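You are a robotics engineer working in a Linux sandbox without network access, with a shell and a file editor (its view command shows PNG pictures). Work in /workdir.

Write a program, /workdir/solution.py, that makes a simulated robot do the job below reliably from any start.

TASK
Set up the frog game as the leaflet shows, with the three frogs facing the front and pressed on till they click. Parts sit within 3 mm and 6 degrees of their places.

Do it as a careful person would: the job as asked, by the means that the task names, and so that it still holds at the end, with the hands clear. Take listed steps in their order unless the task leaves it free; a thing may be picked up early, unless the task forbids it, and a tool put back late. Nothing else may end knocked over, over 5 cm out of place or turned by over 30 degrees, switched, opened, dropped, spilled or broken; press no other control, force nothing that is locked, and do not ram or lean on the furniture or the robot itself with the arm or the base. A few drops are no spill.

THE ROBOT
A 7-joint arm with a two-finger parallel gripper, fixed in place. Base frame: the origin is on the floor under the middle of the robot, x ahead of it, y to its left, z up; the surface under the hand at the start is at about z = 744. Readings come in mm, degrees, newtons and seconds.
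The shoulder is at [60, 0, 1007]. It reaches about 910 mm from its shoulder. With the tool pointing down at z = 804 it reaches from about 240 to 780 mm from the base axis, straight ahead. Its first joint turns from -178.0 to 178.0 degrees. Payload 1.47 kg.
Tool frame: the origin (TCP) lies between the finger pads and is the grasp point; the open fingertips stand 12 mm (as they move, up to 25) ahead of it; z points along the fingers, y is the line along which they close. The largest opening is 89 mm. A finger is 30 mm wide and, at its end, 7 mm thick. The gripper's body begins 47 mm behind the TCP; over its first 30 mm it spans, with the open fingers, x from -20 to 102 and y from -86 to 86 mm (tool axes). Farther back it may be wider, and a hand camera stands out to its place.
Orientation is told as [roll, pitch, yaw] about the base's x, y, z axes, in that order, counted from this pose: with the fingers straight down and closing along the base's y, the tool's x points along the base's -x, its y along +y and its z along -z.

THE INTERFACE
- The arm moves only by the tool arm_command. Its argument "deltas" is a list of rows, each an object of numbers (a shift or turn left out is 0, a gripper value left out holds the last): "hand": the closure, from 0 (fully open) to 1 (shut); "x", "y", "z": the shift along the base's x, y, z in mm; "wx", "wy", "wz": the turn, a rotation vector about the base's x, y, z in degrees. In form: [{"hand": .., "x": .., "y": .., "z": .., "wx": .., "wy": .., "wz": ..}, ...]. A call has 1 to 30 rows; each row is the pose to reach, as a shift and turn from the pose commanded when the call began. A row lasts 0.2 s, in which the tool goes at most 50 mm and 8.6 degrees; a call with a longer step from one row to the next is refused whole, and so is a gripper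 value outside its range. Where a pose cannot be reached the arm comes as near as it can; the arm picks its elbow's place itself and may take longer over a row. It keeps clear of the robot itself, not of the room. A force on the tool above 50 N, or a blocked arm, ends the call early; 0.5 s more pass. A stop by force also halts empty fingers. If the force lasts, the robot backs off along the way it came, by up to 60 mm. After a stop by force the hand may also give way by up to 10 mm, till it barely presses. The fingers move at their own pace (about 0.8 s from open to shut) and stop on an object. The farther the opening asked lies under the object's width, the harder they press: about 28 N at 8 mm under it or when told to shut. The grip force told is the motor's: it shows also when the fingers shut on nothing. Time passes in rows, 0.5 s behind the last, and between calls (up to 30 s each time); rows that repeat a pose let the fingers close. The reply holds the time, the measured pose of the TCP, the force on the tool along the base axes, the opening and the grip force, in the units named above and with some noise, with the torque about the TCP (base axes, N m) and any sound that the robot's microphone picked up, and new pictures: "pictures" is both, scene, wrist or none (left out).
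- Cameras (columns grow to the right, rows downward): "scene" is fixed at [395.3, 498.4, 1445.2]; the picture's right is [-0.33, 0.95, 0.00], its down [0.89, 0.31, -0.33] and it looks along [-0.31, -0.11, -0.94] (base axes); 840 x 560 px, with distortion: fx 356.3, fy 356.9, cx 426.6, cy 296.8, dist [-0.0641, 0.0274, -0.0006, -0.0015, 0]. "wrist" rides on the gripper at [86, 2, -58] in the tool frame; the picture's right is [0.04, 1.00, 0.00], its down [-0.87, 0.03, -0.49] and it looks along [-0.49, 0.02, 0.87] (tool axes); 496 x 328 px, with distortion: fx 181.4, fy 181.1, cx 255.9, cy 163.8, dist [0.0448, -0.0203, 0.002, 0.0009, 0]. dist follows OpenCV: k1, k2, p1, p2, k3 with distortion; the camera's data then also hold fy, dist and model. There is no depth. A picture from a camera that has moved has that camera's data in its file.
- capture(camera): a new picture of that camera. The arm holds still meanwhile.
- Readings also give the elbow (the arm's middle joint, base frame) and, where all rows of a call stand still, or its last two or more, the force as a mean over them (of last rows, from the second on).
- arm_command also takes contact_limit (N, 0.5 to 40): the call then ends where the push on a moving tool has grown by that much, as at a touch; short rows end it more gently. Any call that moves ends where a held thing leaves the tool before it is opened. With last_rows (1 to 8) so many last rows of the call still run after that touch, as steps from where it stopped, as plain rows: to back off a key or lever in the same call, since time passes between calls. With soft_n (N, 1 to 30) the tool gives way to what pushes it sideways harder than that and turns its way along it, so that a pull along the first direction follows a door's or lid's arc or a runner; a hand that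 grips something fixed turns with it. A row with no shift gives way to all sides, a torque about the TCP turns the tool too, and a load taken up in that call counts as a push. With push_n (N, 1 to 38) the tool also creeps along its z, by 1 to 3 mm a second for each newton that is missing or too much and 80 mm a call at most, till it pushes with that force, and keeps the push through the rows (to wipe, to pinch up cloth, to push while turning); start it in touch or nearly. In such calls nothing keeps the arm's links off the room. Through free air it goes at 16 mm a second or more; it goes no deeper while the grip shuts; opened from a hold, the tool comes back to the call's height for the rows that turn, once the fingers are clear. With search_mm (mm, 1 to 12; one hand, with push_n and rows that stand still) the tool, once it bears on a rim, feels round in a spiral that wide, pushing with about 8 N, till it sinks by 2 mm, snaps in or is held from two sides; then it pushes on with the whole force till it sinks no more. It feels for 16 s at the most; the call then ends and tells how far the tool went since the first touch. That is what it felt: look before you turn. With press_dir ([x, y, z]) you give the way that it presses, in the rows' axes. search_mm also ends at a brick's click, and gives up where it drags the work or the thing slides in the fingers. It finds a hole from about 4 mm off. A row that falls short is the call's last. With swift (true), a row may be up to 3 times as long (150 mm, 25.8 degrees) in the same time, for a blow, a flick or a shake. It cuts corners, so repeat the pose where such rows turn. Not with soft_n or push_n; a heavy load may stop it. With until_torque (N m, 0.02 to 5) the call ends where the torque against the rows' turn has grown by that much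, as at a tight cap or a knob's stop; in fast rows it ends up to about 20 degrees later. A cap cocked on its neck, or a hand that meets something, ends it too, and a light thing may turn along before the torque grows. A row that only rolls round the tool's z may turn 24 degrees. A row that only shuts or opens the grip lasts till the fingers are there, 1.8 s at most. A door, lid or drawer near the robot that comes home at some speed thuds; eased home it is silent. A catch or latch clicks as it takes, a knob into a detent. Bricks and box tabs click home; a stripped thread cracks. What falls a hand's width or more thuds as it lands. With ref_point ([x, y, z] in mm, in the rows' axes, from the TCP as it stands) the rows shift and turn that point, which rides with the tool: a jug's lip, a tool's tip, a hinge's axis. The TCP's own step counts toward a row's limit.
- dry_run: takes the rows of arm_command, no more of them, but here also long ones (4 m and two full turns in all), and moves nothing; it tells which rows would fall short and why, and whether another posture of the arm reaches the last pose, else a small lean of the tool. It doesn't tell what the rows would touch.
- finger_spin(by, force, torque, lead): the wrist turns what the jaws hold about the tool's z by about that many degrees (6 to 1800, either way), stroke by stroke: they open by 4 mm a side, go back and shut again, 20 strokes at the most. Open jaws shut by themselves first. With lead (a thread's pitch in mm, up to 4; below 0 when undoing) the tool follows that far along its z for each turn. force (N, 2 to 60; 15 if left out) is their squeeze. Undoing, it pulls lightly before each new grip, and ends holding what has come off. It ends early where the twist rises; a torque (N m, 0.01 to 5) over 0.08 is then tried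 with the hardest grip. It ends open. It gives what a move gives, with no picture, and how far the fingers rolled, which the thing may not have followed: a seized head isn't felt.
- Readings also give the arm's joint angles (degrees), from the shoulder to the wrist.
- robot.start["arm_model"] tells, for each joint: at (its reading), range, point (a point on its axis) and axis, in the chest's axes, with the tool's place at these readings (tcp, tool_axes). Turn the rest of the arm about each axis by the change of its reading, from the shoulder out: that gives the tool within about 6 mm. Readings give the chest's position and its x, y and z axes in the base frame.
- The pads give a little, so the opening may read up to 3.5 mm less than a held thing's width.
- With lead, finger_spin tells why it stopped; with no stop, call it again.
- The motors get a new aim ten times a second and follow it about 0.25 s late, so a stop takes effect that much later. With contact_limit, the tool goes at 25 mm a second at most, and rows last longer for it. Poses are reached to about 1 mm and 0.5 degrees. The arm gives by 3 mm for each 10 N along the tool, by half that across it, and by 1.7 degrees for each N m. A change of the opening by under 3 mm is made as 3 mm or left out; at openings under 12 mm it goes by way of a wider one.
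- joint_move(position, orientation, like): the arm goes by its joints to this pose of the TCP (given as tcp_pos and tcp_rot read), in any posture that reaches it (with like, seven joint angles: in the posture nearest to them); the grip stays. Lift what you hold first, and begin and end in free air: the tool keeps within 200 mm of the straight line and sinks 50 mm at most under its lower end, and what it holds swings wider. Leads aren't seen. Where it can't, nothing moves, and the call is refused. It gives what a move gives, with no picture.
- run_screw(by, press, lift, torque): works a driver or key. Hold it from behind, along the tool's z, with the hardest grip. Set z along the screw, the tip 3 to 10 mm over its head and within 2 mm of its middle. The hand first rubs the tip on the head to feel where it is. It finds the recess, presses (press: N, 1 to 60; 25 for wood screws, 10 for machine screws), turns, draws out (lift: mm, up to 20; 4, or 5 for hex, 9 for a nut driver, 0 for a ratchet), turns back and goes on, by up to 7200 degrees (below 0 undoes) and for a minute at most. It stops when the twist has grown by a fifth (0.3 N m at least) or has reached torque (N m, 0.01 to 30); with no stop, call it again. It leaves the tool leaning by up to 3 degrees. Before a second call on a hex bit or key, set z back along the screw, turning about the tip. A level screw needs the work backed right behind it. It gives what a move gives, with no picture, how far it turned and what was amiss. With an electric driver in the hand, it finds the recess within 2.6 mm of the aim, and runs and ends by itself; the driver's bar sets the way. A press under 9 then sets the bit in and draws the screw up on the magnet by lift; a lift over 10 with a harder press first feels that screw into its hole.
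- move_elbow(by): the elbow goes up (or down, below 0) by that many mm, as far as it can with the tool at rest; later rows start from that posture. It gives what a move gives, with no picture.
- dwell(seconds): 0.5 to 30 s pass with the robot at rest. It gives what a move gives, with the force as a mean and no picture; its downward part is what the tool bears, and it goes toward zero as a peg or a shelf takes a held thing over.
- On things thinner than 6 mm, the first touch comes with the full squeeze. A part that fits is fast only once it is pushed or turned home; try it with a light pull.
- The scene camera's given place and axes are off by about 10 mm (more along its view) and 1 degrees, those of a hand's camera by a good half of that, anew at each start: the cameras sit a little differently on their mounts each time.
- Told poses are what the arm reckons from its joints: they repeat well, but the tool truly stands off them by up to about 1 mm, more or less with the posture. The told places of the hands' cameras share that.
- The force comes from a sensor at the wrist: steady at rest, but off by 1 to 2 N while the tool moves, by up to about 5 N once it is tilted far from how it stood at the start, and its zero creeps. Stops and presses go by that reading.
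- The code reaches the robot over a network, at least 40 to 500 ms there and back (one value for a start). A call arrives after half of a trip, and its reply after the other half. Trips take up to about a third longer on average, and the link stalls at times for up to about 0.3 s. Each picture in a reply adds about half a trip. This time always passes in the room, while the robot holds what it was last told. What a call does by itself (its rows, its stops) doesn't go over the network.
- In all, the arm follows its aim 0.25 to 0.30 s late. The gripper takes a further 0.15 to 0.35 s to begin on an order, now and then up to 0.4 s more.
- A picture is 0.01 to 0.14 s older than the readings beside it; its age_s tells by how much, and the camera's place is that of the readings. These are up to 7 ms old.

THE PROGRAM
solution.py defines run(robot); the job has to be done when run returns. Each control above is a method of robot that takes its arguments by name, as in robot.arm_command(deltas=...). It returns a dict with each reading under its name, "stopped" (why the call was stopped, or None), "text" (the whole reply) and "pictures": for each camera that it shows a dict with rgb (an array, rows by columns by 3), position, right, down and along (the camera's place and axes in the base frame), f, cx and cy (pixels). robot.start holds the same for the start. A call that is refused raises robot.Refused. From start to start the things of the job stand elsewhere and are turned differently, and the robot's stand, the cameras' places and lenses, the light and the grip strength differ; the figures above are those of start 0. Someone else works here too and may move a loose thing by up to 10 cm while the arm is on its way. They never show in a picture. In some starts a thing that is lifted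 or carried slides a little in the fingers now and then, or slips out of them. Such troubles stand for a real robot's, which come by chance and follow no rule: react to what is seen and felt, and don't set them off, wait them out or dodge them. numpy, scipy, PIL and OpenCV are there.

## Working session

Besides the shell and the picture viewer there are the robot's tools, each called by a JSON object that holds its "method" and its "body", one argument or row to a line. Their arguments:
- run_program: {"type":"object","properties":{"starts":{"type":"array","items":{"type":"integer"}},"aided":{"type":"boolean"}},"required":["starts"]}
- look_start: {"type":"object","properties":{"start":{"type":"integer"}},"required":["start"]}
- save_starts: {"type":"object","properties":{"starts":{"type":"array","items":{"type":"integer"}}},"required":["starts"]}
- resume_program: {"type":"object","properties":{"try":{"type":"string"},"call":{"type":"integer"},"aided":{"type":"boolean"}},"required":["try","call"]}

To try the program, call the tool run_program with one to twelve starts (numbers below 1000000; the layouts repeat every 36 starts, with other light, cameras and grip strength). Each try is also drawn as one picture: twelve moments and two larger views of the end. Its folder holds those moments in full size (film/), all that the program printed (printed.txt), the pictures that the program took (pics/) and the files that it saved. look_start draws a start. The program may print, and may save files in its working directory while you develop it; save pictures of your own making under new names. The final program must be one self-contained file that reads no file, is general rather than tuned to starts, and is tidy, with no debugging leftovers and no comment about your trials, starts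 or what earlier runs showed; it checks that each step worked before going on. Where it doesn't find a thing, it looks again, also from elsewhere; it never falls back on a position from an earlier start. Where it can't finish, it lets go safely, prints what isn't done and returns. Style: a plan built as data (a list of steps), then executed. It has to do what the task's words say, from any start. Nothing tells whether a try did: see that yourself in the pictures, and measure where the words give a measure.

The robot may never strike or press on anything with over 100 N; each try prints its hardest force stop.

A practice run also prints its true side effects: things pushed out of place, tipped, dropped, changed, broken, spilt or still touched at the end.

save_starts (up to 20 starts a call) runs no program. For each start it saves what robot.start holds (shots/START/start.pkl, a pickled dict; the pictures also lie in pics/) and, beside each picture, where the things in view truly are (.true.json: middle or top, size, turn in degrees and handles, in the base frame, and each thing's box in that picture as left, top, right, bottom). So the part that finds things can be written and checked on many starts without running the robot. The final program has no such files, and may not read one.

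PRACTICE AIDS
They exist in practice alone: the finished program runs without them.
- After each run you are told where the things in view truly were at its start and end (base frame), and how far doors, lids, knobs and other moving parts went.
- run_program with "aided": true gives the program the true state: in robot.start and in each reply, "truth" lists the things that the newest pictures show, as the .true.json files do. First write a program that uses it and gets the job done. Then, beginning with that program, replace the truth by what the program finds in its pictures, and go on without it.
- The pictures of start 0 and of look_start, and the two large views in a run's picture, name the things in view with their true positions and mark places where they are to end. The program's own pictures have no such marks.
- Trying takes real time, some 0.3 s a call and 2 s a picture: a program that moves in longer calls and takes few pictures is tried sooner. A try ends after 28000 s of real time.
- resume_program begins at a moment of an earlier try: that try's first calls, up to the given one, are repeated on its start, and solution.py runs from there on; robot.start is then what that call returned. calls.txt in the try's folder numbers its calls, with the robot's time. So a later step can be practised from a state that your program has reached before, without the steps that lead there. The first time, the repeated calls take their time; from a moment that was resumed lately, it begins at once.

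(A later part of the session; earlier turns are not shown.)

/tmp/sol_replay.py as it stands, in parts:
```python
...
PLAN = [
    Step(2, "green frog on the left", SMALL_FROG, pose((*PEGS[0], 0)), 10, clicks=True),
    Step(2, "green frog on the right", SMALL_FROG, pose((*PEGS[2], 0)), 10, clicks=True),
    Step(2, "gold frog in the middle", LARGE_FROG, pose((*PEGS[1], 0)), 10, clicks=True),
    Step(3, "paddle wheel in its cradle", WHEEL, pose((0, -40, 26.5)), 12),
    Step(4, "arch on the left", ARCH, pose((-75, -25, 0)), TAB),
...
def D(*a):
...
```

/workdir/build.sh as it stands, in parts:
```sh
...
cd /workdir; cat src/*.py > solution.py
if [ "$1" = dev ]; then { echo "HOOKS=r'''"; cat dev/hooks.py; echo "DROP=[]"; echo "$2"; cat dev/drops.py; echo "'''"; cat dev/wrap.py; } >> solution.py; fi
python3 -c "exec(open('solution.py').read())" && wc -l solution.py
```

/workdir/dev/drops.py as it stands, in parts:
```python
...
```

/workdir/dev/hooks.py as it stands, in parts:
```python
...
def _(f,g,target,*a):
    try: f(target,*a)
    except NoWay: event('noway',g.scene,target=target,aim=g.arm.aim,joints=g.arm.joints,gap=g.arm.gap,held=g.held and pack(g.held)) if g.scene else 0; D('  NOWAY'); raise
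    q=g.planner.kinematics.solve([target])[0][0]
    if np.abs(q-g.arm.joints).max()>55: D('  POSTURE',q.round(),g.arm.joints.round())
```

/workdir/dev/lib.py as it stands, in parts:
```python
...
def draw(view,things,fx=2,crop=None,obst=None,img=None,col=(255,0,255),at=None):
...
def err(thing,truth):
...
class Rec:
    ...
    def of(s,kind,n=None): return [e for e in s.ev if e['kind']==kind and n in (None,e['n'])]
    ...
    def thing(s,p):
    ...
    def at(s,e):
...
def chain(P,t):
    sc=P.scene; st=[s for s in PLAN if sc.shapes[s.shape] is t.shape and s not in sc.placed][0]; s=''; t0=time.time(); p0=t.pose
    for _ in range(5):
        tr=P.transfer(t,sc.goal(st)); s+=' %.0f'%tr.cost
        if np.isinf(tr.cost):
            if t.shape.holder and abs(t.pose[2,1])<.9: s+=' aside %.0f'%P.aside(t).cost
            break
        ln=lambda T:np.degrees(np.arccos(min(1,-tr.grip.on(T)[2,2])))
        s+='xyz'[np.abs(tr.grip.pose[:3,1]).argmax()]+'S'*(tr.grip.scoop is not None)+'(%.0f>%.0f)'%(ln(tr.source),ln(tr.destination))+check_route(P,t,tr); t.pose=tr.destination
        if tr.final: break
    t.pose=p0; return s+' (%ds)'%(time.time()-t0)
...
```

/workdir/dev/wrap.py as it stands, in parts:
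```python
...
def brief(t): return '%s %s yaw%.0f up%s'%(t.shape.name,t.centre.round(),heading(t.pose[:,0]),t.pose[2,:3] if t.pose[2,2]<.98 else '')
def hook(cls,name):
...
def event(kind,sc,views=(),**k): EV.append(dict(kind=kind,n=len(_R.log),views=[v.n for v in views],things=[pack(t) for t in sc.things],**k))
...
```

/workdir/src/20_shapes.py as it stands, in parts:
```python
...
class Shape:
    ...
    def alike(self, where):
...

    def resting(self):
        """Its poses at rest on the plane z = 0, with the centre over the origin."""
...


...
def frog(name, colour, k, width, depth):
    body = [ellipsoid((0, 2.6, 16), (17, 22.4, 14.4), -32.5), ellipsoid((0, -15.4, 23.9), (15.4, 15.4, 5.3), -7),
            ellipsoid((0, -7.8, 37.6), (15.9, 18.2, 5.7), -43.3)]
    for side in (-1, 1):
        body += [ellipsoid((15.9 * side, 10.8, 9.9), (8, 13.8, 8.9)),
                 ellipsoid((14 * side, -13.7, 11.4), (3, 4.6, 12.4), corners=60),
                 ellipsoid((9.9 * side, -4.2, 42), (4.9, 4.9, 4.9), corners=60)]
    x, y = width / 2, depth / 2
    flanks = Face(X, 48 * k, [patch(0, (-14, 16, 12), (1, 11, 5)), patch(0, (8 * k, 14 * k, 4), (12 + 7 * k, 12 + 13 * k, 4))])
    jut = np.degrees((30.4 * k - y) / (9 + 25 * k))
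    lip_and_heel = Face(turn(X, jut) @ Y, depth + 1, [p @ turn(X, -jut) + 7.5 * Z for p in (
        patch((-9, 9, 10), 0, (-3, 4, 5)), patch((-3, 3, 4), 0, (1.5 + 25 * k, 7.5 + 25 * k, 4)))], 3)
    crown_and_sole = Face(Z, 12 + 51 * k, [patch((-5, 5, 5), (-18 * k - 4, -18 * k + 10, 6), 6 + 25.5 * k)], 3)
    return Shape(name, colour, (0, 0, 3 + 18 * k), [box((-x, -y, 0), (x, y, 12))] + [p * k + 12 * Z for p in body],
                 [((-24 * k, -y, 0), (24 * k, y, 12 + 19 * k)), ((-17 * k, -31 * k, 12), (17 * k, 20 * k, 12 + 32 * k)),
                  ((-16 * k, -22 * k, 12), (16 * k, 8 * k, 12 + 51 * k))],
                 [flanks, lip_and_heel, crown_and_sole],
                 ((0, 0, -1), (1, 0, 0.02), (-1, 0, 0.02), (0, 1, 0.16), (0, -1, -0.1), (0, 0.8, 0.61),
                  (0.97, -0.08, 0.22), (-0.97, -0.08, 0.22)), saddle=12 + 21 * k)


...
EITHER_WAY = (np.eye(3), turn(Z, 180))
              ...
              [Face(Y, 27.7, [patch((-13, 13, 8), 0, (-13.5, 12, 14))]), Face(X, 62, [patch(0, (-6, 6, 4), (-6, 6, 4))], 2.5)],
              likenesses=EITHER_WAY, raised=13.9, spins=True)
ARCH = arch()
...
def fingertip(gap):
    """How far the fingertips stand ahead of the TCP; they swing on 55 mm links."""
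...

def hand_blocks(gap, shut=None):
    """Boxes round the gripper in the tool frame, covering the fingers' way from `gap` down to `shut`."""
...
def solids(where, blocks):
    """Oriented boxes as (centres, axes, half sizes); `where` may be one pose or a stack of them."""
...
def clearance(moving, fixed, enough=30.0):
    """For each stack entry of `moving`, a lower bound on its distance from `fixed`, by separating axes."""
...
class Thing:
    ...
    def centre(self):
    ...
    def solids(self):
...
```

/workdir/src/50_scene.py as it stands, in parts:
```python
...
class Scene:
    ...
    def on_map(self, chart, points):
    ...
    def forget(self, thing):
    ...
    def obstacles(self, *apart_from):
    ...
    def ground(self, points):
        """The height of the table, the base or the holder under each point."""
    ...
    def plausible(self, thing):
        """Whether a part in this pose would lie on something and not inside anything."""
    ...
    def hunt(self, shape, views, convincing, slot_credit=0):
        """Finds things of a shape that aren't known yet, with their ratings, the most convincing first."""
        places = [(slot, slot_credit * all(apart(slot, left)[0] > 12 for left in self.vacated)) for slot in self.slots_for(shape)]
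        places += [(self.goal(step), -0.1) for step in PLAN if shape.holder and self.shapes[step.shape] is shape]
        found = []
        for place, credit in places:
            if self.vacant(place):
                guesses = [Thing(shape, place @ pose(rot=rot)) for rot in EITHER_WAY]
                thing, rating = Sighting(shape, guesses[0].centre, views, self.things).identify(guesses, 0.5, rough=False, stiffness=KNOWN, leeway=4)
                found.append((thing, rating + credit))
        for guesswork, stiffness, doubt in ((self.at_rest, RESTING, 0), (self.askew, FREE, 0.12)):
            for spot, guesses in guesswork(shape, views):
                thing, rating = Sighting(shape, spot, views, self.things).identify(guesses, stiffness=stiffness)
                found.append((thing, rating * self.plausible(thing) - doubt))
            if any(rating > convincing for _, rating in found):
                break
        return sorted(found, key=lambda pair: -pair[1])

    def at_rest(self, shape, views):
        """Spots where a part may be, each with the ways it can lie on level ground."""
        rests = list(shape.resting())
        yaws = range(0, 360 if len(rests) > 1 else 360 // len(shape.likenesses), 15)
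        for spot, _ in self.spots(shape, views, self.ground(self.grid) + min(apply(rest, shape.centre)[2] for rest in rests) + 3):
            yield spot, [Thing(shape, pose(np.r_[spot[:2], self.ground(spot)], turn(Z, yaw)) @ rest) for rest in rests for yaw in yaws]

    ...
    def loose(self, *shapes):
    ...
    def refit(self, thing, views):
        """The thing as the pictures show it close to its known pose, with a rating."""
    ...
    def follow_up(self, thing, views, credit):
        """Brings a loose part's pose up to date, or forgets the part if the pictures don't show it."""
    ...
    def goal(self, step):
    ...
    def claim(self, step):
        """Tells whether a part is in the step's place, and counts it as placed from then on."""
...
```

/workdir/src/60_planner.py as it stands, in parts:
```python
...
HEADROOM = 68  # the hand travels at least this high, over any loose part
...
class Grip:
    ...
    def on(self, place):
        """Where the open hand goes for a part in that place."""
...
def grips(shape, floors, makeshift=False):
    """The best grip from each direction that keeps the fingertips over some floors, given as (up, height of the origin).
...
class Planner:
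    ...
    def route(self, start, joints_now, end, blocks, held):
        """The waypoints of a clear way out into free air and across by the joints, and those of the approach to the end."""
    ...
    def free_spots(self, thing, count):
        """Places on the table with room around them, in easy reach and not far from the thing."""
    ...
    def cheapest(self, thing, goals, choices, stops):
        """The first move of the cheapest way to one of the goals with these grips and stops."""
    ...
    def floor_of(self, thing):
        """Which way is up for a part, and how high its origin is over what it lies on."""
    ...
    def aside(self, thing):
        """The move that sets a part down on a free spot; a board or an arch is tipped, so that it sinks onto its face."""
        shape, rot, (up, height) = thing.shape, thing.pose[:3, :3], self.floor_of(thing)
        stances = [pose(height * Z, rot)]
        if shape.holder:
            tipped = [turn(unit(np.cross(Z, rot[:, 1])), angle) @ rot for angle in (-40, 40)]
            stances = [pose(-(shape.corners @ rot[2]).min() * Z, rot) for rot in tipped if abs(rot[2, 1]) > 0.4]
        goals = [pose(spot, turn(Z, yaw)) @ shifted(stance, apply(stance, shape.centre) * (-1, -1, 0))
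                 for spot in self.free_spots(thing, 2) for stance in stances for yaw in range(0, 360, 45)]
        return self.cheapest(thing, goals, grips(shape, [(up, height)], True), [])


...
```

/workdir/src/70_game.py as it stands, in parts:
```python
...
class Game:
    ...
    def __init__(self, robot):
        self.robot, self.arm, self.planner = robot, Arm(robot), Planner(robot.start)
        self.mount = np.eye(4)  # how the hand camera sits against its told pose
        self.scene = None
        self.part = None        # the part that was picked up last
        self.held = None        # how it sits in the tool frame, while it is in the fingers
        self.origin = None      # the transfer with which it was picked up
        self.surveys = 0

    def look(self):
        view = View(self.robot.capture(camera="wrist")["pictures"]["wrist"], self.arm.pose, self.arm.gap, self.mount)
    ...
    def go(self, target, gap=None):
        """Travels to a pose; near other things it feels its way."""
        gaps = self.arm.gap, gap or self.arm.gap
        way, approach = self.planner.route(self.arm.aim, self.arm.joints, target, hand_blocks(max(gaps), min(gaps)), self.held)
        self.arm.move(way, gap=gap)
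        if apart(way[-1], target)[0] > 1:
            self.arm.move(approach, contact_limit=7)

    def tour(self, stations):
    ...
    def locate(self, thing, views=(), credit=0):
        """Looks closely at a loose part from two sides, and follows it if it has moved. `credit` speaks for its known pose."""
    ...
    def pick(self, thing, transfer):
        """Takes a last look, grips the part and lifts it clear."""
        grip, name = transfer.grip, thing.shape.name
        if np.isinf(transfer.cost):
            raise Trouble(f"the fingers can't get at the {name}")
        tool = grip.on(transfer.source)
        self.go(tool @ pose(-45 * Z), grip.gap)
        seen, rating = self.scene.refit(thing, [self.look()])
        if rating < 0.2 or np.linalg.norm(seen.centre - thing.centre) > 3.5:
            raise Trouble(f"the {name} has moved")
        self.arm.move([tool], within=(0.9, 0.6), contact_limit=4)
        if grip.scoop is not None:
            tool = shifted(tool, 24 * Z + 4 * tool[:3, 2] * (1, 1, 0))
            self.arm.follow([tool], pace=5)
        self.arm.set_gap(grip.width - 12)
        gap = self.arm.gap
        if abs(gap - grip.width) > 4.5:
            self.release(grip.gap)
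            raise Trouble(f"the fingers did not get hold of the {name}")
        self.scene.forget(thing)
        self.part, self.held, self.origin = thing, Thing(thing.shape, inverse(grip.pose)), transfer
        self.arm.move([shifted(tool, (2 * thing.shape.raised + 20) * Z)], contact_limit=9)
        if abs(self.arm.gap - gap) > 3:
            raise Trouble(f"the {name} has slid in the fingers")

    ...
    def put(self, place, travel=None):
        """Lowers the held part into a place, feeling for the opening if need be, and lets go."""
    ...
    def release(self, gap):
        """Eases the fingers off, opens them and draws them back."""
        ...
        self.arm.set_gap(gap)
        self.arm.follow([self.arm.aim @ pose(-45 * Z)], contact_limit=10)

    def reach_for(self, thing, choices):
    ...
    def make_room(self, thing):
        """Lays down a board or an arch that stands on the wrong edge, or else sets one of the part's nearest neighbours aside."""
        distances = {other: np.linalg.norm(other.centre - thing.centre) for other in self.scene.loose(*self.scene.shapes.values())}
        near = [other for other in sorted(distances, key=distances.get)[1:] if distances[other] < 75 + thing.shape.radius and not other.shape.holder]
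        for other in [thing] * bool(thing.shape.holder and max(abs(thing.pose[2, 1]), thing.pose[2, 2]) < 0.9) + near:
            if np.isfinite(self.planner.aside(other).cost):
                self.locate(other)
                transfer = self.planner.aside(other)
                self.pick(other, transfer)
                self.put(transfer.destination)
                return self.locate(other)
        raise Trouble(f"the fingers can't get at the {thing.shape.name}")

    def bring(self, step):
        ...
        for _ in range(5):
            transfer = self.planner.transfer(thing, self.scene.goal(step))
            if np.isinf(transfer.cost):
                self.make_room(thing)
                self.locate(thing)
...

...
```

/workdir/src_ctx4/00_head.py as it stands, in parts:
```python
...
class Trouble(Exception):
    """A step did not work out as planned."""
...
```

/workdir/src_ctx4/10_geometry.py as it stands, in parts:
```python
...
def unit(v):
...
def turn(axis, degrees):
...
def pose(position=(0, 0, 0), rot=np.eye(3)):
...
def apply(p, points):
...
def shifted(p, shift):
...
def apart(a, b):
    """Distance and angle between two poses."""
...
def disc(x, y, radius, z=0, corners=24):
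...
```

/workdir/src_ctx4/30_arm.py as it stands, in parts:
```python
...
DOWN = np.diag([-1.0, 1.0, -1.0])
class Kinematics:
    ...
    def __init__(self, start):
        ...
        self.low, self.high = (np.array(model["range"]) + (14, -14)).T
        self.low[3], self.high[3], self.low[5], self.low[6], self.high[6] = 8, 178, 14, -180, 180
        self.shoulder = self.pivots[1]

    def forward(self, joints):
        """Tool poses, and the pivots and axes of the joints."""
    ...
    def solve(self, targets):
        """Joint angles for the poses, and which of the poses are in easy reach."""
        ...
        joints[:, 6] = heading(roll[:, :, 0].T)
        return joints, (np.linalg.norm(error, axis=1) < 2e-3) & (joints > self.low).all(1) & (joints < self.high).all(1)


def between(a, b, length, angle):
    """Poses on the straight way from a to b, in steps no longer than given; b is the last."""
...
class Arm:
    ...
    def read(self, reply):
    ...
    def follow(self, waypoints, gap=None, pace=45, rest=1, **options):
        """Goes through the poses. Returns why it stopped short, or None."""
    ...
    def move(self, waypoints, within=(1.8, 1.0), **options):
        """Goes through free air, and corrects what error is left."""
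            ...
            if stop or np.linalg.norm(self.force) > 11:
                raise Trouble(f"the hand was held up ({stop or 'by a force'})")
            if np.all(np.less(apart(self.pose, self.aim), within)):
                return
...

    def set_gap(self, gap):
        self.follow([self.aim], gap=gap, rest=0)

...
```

```bash
cd /workdir && rm -rf src_ctx5 && cp -r src src_ctx5 && python3 - <<'E'
from dev.ed import sub
sub('src/20_shapes.py',("              likenesses=EITHER_WAY, raised=13.9, spins=True)","              likenesses=tuple(rot @ turn(X, a) for a in range(0, 360, 90) for rot in EITHER_WAY), raised=13.9, spins=True)"),
("(0, 0.8, 0.61),\n","(0, 0.8, 0.61), (0, 0.69, 0.72),\n"))
sub('src/30_arm.py',("= 8, 178, 14, -180, 180","= 28, 178, 14, -180, 180"),
("""        return joints, (np.linalg.norm(error, axis=1) < 2e-3) & (joints > self.low).all(1) & (joints < self.high).all(1)
""","""        clear_of_mast = (np.abs(joints[:, 0]) < 100) | (joints[:, 1] < 15)
        return joints, (np.linalg.norm(error, axis=1) < 2e-3) & ((joints > self.low) & (joints < self.high)).all(1) & clear_of_mast
"""),
("""                raise Trouble(f"the hand was held up ({stop or 'by a force'})")
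""","""                kind = NoWay if stop and ("reach" in stop or "body" in stop) else Trouble
                raise kind(f"the hand was held up ({stop or 'by a force'})")
"""),
("""    def set_gap(self, gap):""","""    def take_posture(self, joints):
        \"\"\"Comes back to the same pose with the joints near the given angles.\"\"\"
        orientation = Rotation.from_matrix(self.aim[:3, :3] @ DOWN).as_euler("xyz", degrees=True)
        with suppress(self.robot.Refused):
            self.read(self.robot.joint_move(position=self.aim[:3, 3].tolist(), orientation=orientation.tolist(), like=joints.tolist()))
            self.aim = self.pose

    def set_gap(self, gap):"""))
sub('src/50_scene.py',("""                found.append((thing, rating * self.plausible(thing) - doubt))
""","""                thing.pose = max(shape.alike(thing.pose), key=lambda where: where[2, 2] - abs(where[2, 1]))
                found.append((thing, rating * self.plausible(thing) - doubt))
"""),
("""        rests = list(shape.resting())
        yaws = range(0, 360 if len(rests) > 1 else 360 // len(shape.likenesses), 15)
""","""        rests, yaws = list(shape.resting()), range(0, 360 // sum(rot[2, 2] > 0.9 for rot in shape.likenesses), 15)
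"""))
sub('src/60_planner.py',("""        \"\"\"The move that sets a part down on a free spot; a board or an arch is tipped, so that it sinks onto its face.\"\"\"
        shape, rot, (up, height) = thing.shape, thing.pose[:3, :3], self.floor_of(thing)
        stances = [pose(height * Z, rot)]
        if shape.holder:
            tipped = [turn(unit(np.cross(Z, rot[:, 1])), angle) @ rot for angle in (-40, 40)]
            stances = [pose(-(shape.corners @ rot[2]).min() * Z, rot) for rot in tipped if abs(rot[2, 1]) > 0.4]
        goals = [pose(spot, turn(Z, yaw)) @ shifted(stance, apply(stance, shape.centre) * (-1, -1, 0))
                 for spot in self.free_spots(thing, 2) for stance in stances for yaw in range(0, 360, 45)]
        return self.cheapest(thing, goals, grips(shape, [(up, height)], True), [])
""","""        \"\"\"The move that sets a small part down on a free spot, lying as it does now.\"\"\"
        up, height = self.floor_of(thing)
        goals = [pose(spot + height * Z, turn(Z, yaw) @ thing.pose[:3, :3]) for spot in self.free_spots(thing, 2) for yaw in range(0, 360, 45)]
        return self.cheapest(thing, goals, grips(thing.shape, [(up, height)], True), [])

    def slides(self, thing):
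        \"\"\"Level shifts that take a part away from other things, the most useful first; one that stands on edge should go sideways.\"\"\"
        scene, shape, floor = self.scene, thing.shape, thing.pose[2, 3] - self.floor_of(thing)[1]
        centres, axes, halves = scene.obstacles(thing)
        higher = centres[:, 2] + (np.abs(axes[:, 2]) * halves).sum(1) > floor + 4
        found = []
        for yaw, length in itertools.product(range(0, 360, 20), (25, 45 + shape.radius / 3)):
            shift = length * turn(Z, yaw)[:, 0]
            places, end = np.array([shifted(thing.pose, share * shift) for share in np.linspace(0, 1, 7)]), thing.centre + shift
            room = clearance(solids(places, shape.blocks), (centres[higher], axes[higher], halves[higher]), 60.0)
            around = end + disc(0, 0, 0.7 * shape.radius + 10)
            if room.min() > min(room[0], 2) - 2 and scene.on_map(scene.inset, around[None]).min() > 15 and scene.ground(around).min() > floor - 4:
                reach = np.linalg.norm((end - self.kinematics.shoulder)[:2])
                found.append((room[-1] - max(abs(reach - 520) - 110, 0) + bool(shape.holder) * abs(shift @ thing.pose[:3, 1]), shift))
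        return [shift for _, shift in sorted(found, key=lambda pair: -pair[0])]

    def stroke(self, thing):
        \"\"\"A pose in which the shut fingertips lie on a part, and a shift by which they can draw it into the open.\"\"\"
        spot, points = apply(thing.pose, thing.shape.faces[0].patches[0].mean(0)), apply(thing.pose, thing.shape.points)
        spot[2] = points[np.linalg.norm((points - spot)[:, :2], axis=1) < 24, 2].max(initial=spot[2] + 5)
        rots = [turn(Z, side) @ turn(Y, lean) @ turn(Z, roll) @ DOWN
                for lean, sides in ((0, [0]), (20, range(0, 360, 60)), (40, range(0, 360, 45))) for side in sides for roll in range(0, 360, 45)]
        touches = [Grip(pose(rot=rot) @ pose(-fingertip(0) * Z), 2, 0, 0) for rot in rots]
        for shift in self.slides(thing)[:6]:
            costs = self.costs(thing, [pose(spot + share * shift) for share in (0, 0.5, 1)], touches).sum(0)
            if np.isfinite(costs.min()):
                return touches[costs.argmin()].on(pose(spot)), shift
        raise Trouble(f"the fingers can't get at the {thing.shape.name}")
"""))
sub('src/70_game.py',("""        self.surveys = 0

""","""        self.reaches = Counter()  # how often the hand has gone for each part without getting hold of it
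        self.surveys = 0

"""),
("""        gaps = self.arm.gap, gap or self.arm.gap
        way, approach = self.planner.route(self.arm.aim, self.arm.joints, target, hand_blocks(max(gaps), min(gaps)), self.held)
        self.arm.move(way, gap=gap)
        if apart(way[-1], target)[0] > 1:
            self.arm.move(approach, contact_limit=7)
""","""        gaps = self.arm.gap, self.arm.gap if gap is None else gap
        way, approach = self.planner.route(self.arm.aim, self.arm.joints, target, hand_blocks(max(gaps), min(gaps)), self.held)
        may_droop = self.held and self.held.shape.holder and self.origin.source[2, 2] < 0.9
        self.arm.move(way, gap=gap, **({"contact_limit": 12} if may_droop else {}))
        if not self.held:
            self.unwind()
        if apart(self.arm.aim, target)[0] > 3:
            self.arm.move(approach, contact_limit=7)

    def unwind(self):
        \"\"\"Brings the elbow back on top if it has wandered off to one side, and there is room for that.\"\"\"
        (posture,), (reached,) = self.planner.kinematics.solve([self.arm.aim])
        if reached and abs(self.arm.joints[2]) > 40:
            joints = np.linspace(self.arm.joints, posture, 12)
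            room, height = self.planner.room(self.planner.kinematics.forward(joints)[0], joints, hand_blocks(self.arm.gap))
            if room.min() > 25 and height.min() > HEADROOM:
                self.arm.take_posture(posture)
"""),
("""        tool = grip.on(transfer.source)
        self.go(""","""        tool = grip.on(transfer.source)
        self.reaches[thing] += 1
        self.go("""),
("""        self.scene.forget(thing)
        self.part,""","""        self.scene.forget(thing)
        del self.reaches[thing]
        self.part,"""),
("""        self.arm.follow([self.arm.aim @ pose(-45 * Z)], contact_limit=10)
""","""        back = between(self.arm.aim, self.arm.aim @ pose(-45 * Z), 12, 90)
        self.arm.follow(itertools.compress(back, self.planner.kinematics.solve(back)[1]), contact_limit=10)
"""),
("""        \"\"\"Lays down a board or an arch that stands on the wrong edge, or else sets one of the part's nearest neighbours aside.\"\"\"
        distances = {other: np.linalg.norm(other.centre - thing.centre) for other in self.scene.loose(*self.scene.shapes.values())}
        near = [other for other in sorted(distances, key=distances.get)[1:] if distances[other] < 75 + thing.shape.radius and not other.shape.holder]
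        for other in [thing] * bool(thing.shape.holder and max(abs(thing.pose[2, 1]), thing.pose[2, 2]) < 0.9) + near:
            if np.isfinite(self.planner.aside(other).cost):
                self.locate(other)
                transfer = self.planner.aside(other)
                self.pick(other, transfer)
                self.put(transfer.destination)
                return self.locate(other)
        raise Trouble(f"the fingers can't get at the {thing.shape.name}")
""","""        \"\"\"Sets one of a part's nearest neighbours aside, or else draws the part into the open.\"\"\"
        distances = {other: np.linalg.norm(other.centre - thing.centre) for other in self.scene.loose(*self.scene.shapes.values())}
        for other in sorted(distances, key=distances.get)[1:]:
            if distances[other] < 75 + thing.shape.radius and not other.shape.holder and np.isfinite(self.planner.aside(other).cost):
                self.locate(other)
                transfer = self.planner.aside(other)
                self.pick(other, transfer)
                self.put(transfer.destination)
                return self.locate(other)
        self.draw_out(thing)

    def draw_out(self, thing):
        \"\"\"Lays the shut fingertips lightly on a part and slides it along, following it down if it sinks.\"\"\"
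        arm = self.arm
        tool, shift = self.planner.stroke(thing)
        del self.reaches[thing]
        self.go(shifted(tool, 25 * Z), 0)
        for share in (0, 0.25, 0.5, 0.75):
            arm.follow([shifted(arm.aim, (-20 if share else -45) * Z)], pace=3, contact_limit=2.5)
            level = shifted(tool, share * shift + ((arm.pose - tool)[2, 3] - 2) * Z)
            if arm.follow([level, shifted(level, shift / 4), shifted(level, shift / 4 + 4 * Z)], contact_limit=10):
                break
        arm.follow([shifted(arm.aim, (tool[2, 3] + 30 - arm.aim[2, 3]) * Z)], contact_limit=10)
"""),
("""            transfer = self.planner.transfer(thing, self.scene.goal(step))
            if np.isinf(transfer.cost):
""","""            transfer = self.planner.transfer(thing, self.scene.goal(step))
            if np.isinf(transfer.cost) or self.reaches[thing] > 1:
"""))
sub('dev/hooks.py',("""    if np.abs(q-g.arm.joints).max()>55: D('  POSTURE',q.round(),g.arm.joints.round())""","""    if np.abs(q-g.arm.joints).max()>75: D('  POSTURE',q.round(),g.arm.joints.round())
@hook(Planner,'stroke')
def _(f,p,thing):
    event('stroke',p.scene,i=p.scene.things.index(thing)); r=f(thing); D('  DRAG',brief(thing),r[1],r[0][:3,2]); return r"""))
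sub('dev/lib.py',("""            if t.shape.holder and abs(t.pose[2,1])<.9: s+=' aside %.0f'%P.aside(t).cost
""","""            try: a,b=P.stroke(t); s+=' drag %s z%s'%(b[:2].round(),a[:3,2].round(1))
            except Trouble: s+=' NO DRAG %d'%len(P.slides(t))
"""))
E
cat > dev/t_odd.py <<'E'
# python3 -m dev.t_odd 020/127:269 ... : redo follow_up at these events, then plan
from dev.lib import *
ims=[]; RR={}
for a in sys.argv[1:]:
    r,n=a.split(':'); R=RR[r]=RR.get(r) or Rec(r); e=R.of('follow_up',int(n))[0]; sc,V=R.at(e); t=sc.things[e['i']]; T=[x for v in V for x in v.truth or [] if 'centre' in x]
    for st in PLAN:
        if sc.shapes[st.shape] is not t.shape: sc.claim(st)
    try: sc.follow_up(t,V,0); print(a,t.shape.name,t.centre.round(),t.pose[2,:3].round(1),'%.2f'%sc.refit(t,V)[1],err(t,T),chain(R.P,t),flush=True)
    except Trouble as x: print(a,x)
    ims+=[cv2.resize(draw(v,[t],2,max(40,t.shape.radius*.9)),(200,200)) for v in V[:2]]
ims+=[0*ims[0]]*(-len(ims)%6); cv2.imwrite('v/a.png',np.vstack([np.hstack(ims[i:i+6]) for i in range(0,len(ims),6)]))
E
grep -H "TROUBLE the fingers can't get at\|TROUBLE the fingers did not" runs/020_start*/dev.txt | sed 's/runs.020_start//; s/.dev.txt//; s/TROUBLE the fingers//; s/ get at the//; s/ not get hold of the//' | tr '\n' ';'
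```

```text
127:[89]  can't green frog;127:[269]  can't paddle wheel;127:[281]  did paddle wheel;127:[368]  can't arch;127:[384]  did paddle wheel;127:[390]  can't arch;127:[406]  did paddle wheel;127:[802]  can't side board;127:[833]  can't side board;127:[845]  did side board;127:[851]  can't side board;128:[253]  can't green frog;128:[310]  can't paddle wheel;128:[311]  can't paddle wheel;128:[312]  can't paddle wheel;128:[399]  can't arch;128:[438]  can't arch;131:[427]  can't arch;132:[749]  can't side board;132:[754]  can't side board;132:[759]  can't side board;132:[764]  can't side board;133:[366]  can't paddle wheel;133:[371]  can't paddle wheel;133:[612]  can't arch;133:[818]  can't silver ring;134:[367]  can't paddle wheel;134:[368]  can't paddle wheel;134:[796]  can't gold ring;134:[802]  can't gold ring;134:[808]  can't gold ring;136:[554]  did arch;136:[778]  can't gold ring;136:[783]  can't gold ring;136:[788]  can't gold ring;136:[1001]  can't side board;136:[1006]  can't side board;136:[1011]  can't side board;
```

```bash
cd /workdir && time python3 -m dev.t_odd 020/127:81 020/127:269 020/127:368 020/127:802 020/128:253 020/128:399 020/131:427 020/132:749 020/133:366 020/133:612 020/136:778 020/136:1001 2>&1 | tail -30
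```

```text
020/127:81 green frog [600. 196. 747.] [ 1.  0. -0.] 0.81 d0.7 y0 t91/90  16z(1>1) 11y(31>60) 3x(0>0) (13s)
020/127:269 paddle wheel [253. 489. 809.] [ 0. -0.  1.] 0.35 d1.7 y2 t0/90  10x(30>30) 2y(0>0) (4s)
020/127:368 arch [132. 605. 753.] [-0.  0. -1.] 0.51 d3.5 y0 t180/158  inf NO DRAG 11 (18s)
020/127:802 side board [135. 650. 734.] [-0. -1. -0.] 0.28 d7.7 y0 t90/67  inf drag [-38. -66.] z[ 0.3 -0.  -0.9] (7s)
020/128:253 green frog [493. 465. 747.] [ 0. -0.  1.] 0.70 d0.4 y0 t0/0  inf drag [ 28. -49.] z[ 0.  0. -1.] (9s)
020/128:399 arch [320. 707. 741.] [-0.1  1.   0. ] 0.35 d5.9 y0 t90/131  inf NO DRAG 19 (14s)
020/131:427 arch [360. 559. 827.] [ 0.1  0.9 -0.4] 0.88 d0.5 y0 t111/110  inf NO DRAG 6 (14s)
020/132:749 side board [620. 458. 796.] [0.  0.8 0.6] 0.76 d0.6 y0 t55/56  inf NO DRAG 0 (17s)
020/133:366 paddle wheel [294. 382. 820.] [-0.  0.  1.] 0.34 d3.5 y2 t0/55  inf drag [-9. 52.] z[ 0.  0. -1.] (12s)
020/133:612 arch [362. 749. 763.] [ 0. -0. -1.] 0.37 d318.1 y0 t180/0  inf NO DRAG 18 (21s)
020/136:778 gold ring [660. 346. 745.] [ 0.1 -1.  -0.2] 0.34 d3.0 y0 t102/90  inf drag [-25. -44.] z[ 0.  0. -1.] (3s)
020/136:1001 side board [499. 651. 779.] [-0.  0.  1.] 0.76 d0.1 y-0 t0/0  inf NO DRAG 0 (4s)
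real	3m13.617s
user	3m17.408s
sys	0m1.847s
```

```bash
cd /workdir && ls && wc -l src/*.py && cat build.sh && ls dev tries 2>/dev/null | head -80
```

```text
build.sh
calls.py
crop.py
dev
drops.py
lg.py
mont.py
pics
pm.py
runs
shots
solution.py
src
src_ctx4
src_ctx5
start0
tr.py
v
x1.py
x_exp.py
x_lib.py
   28 src/00_head.py
   90 src/10_geometry.py
  234 src/20_shapes.py
  126 src/30_arm.py
  297 src/40_vision.py
  233 src/50_scene.py
  280 src/60_planner.py
  354 src/70_game.py
   27 src/80_plan.py
   37 src/90_run.py
 1706 total
#!/bin/sh
# build.sh [dev [extra python for the hooks]]
cd /workdir; cat src/*.py > solution.py
if [ "$1" = dev ]; then { echo "HOOKS=r'''"; cat dev/hooks.py; echo "DROP=[]"; echo "$2"; cat dev/drops.py; echo "'''"; cat dev/wrap.py; } >> solution.py; fi
python3 -c "exec(open('solution.py').read())" && wc -l solution.py
dev:
c0.py
c1.py
cal.pkl
cal2.pkl
drops.py
ed.py
files.py
fit_base.py
fit_frog.py
fit_hand.py
fit_misc.py
hold.pkl
hooks.py
layout.py
leaf.py
lib.py
mk_scenes.py
replay.py
rests.py
scenes.pkl
scenes2.pkl
show.py
t1.py
t_base.py
t_boards.py
t_col.py
t_hold.py
t_holder.py
t_hunt.py
t_k.py
t_ledge.py
t_lost.py
t_map.py
t_noway.py
t_odd.py
t_plan.py
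t_rocker.py
t_stock.py
t_v.py
t_why.py
wrap.py
```

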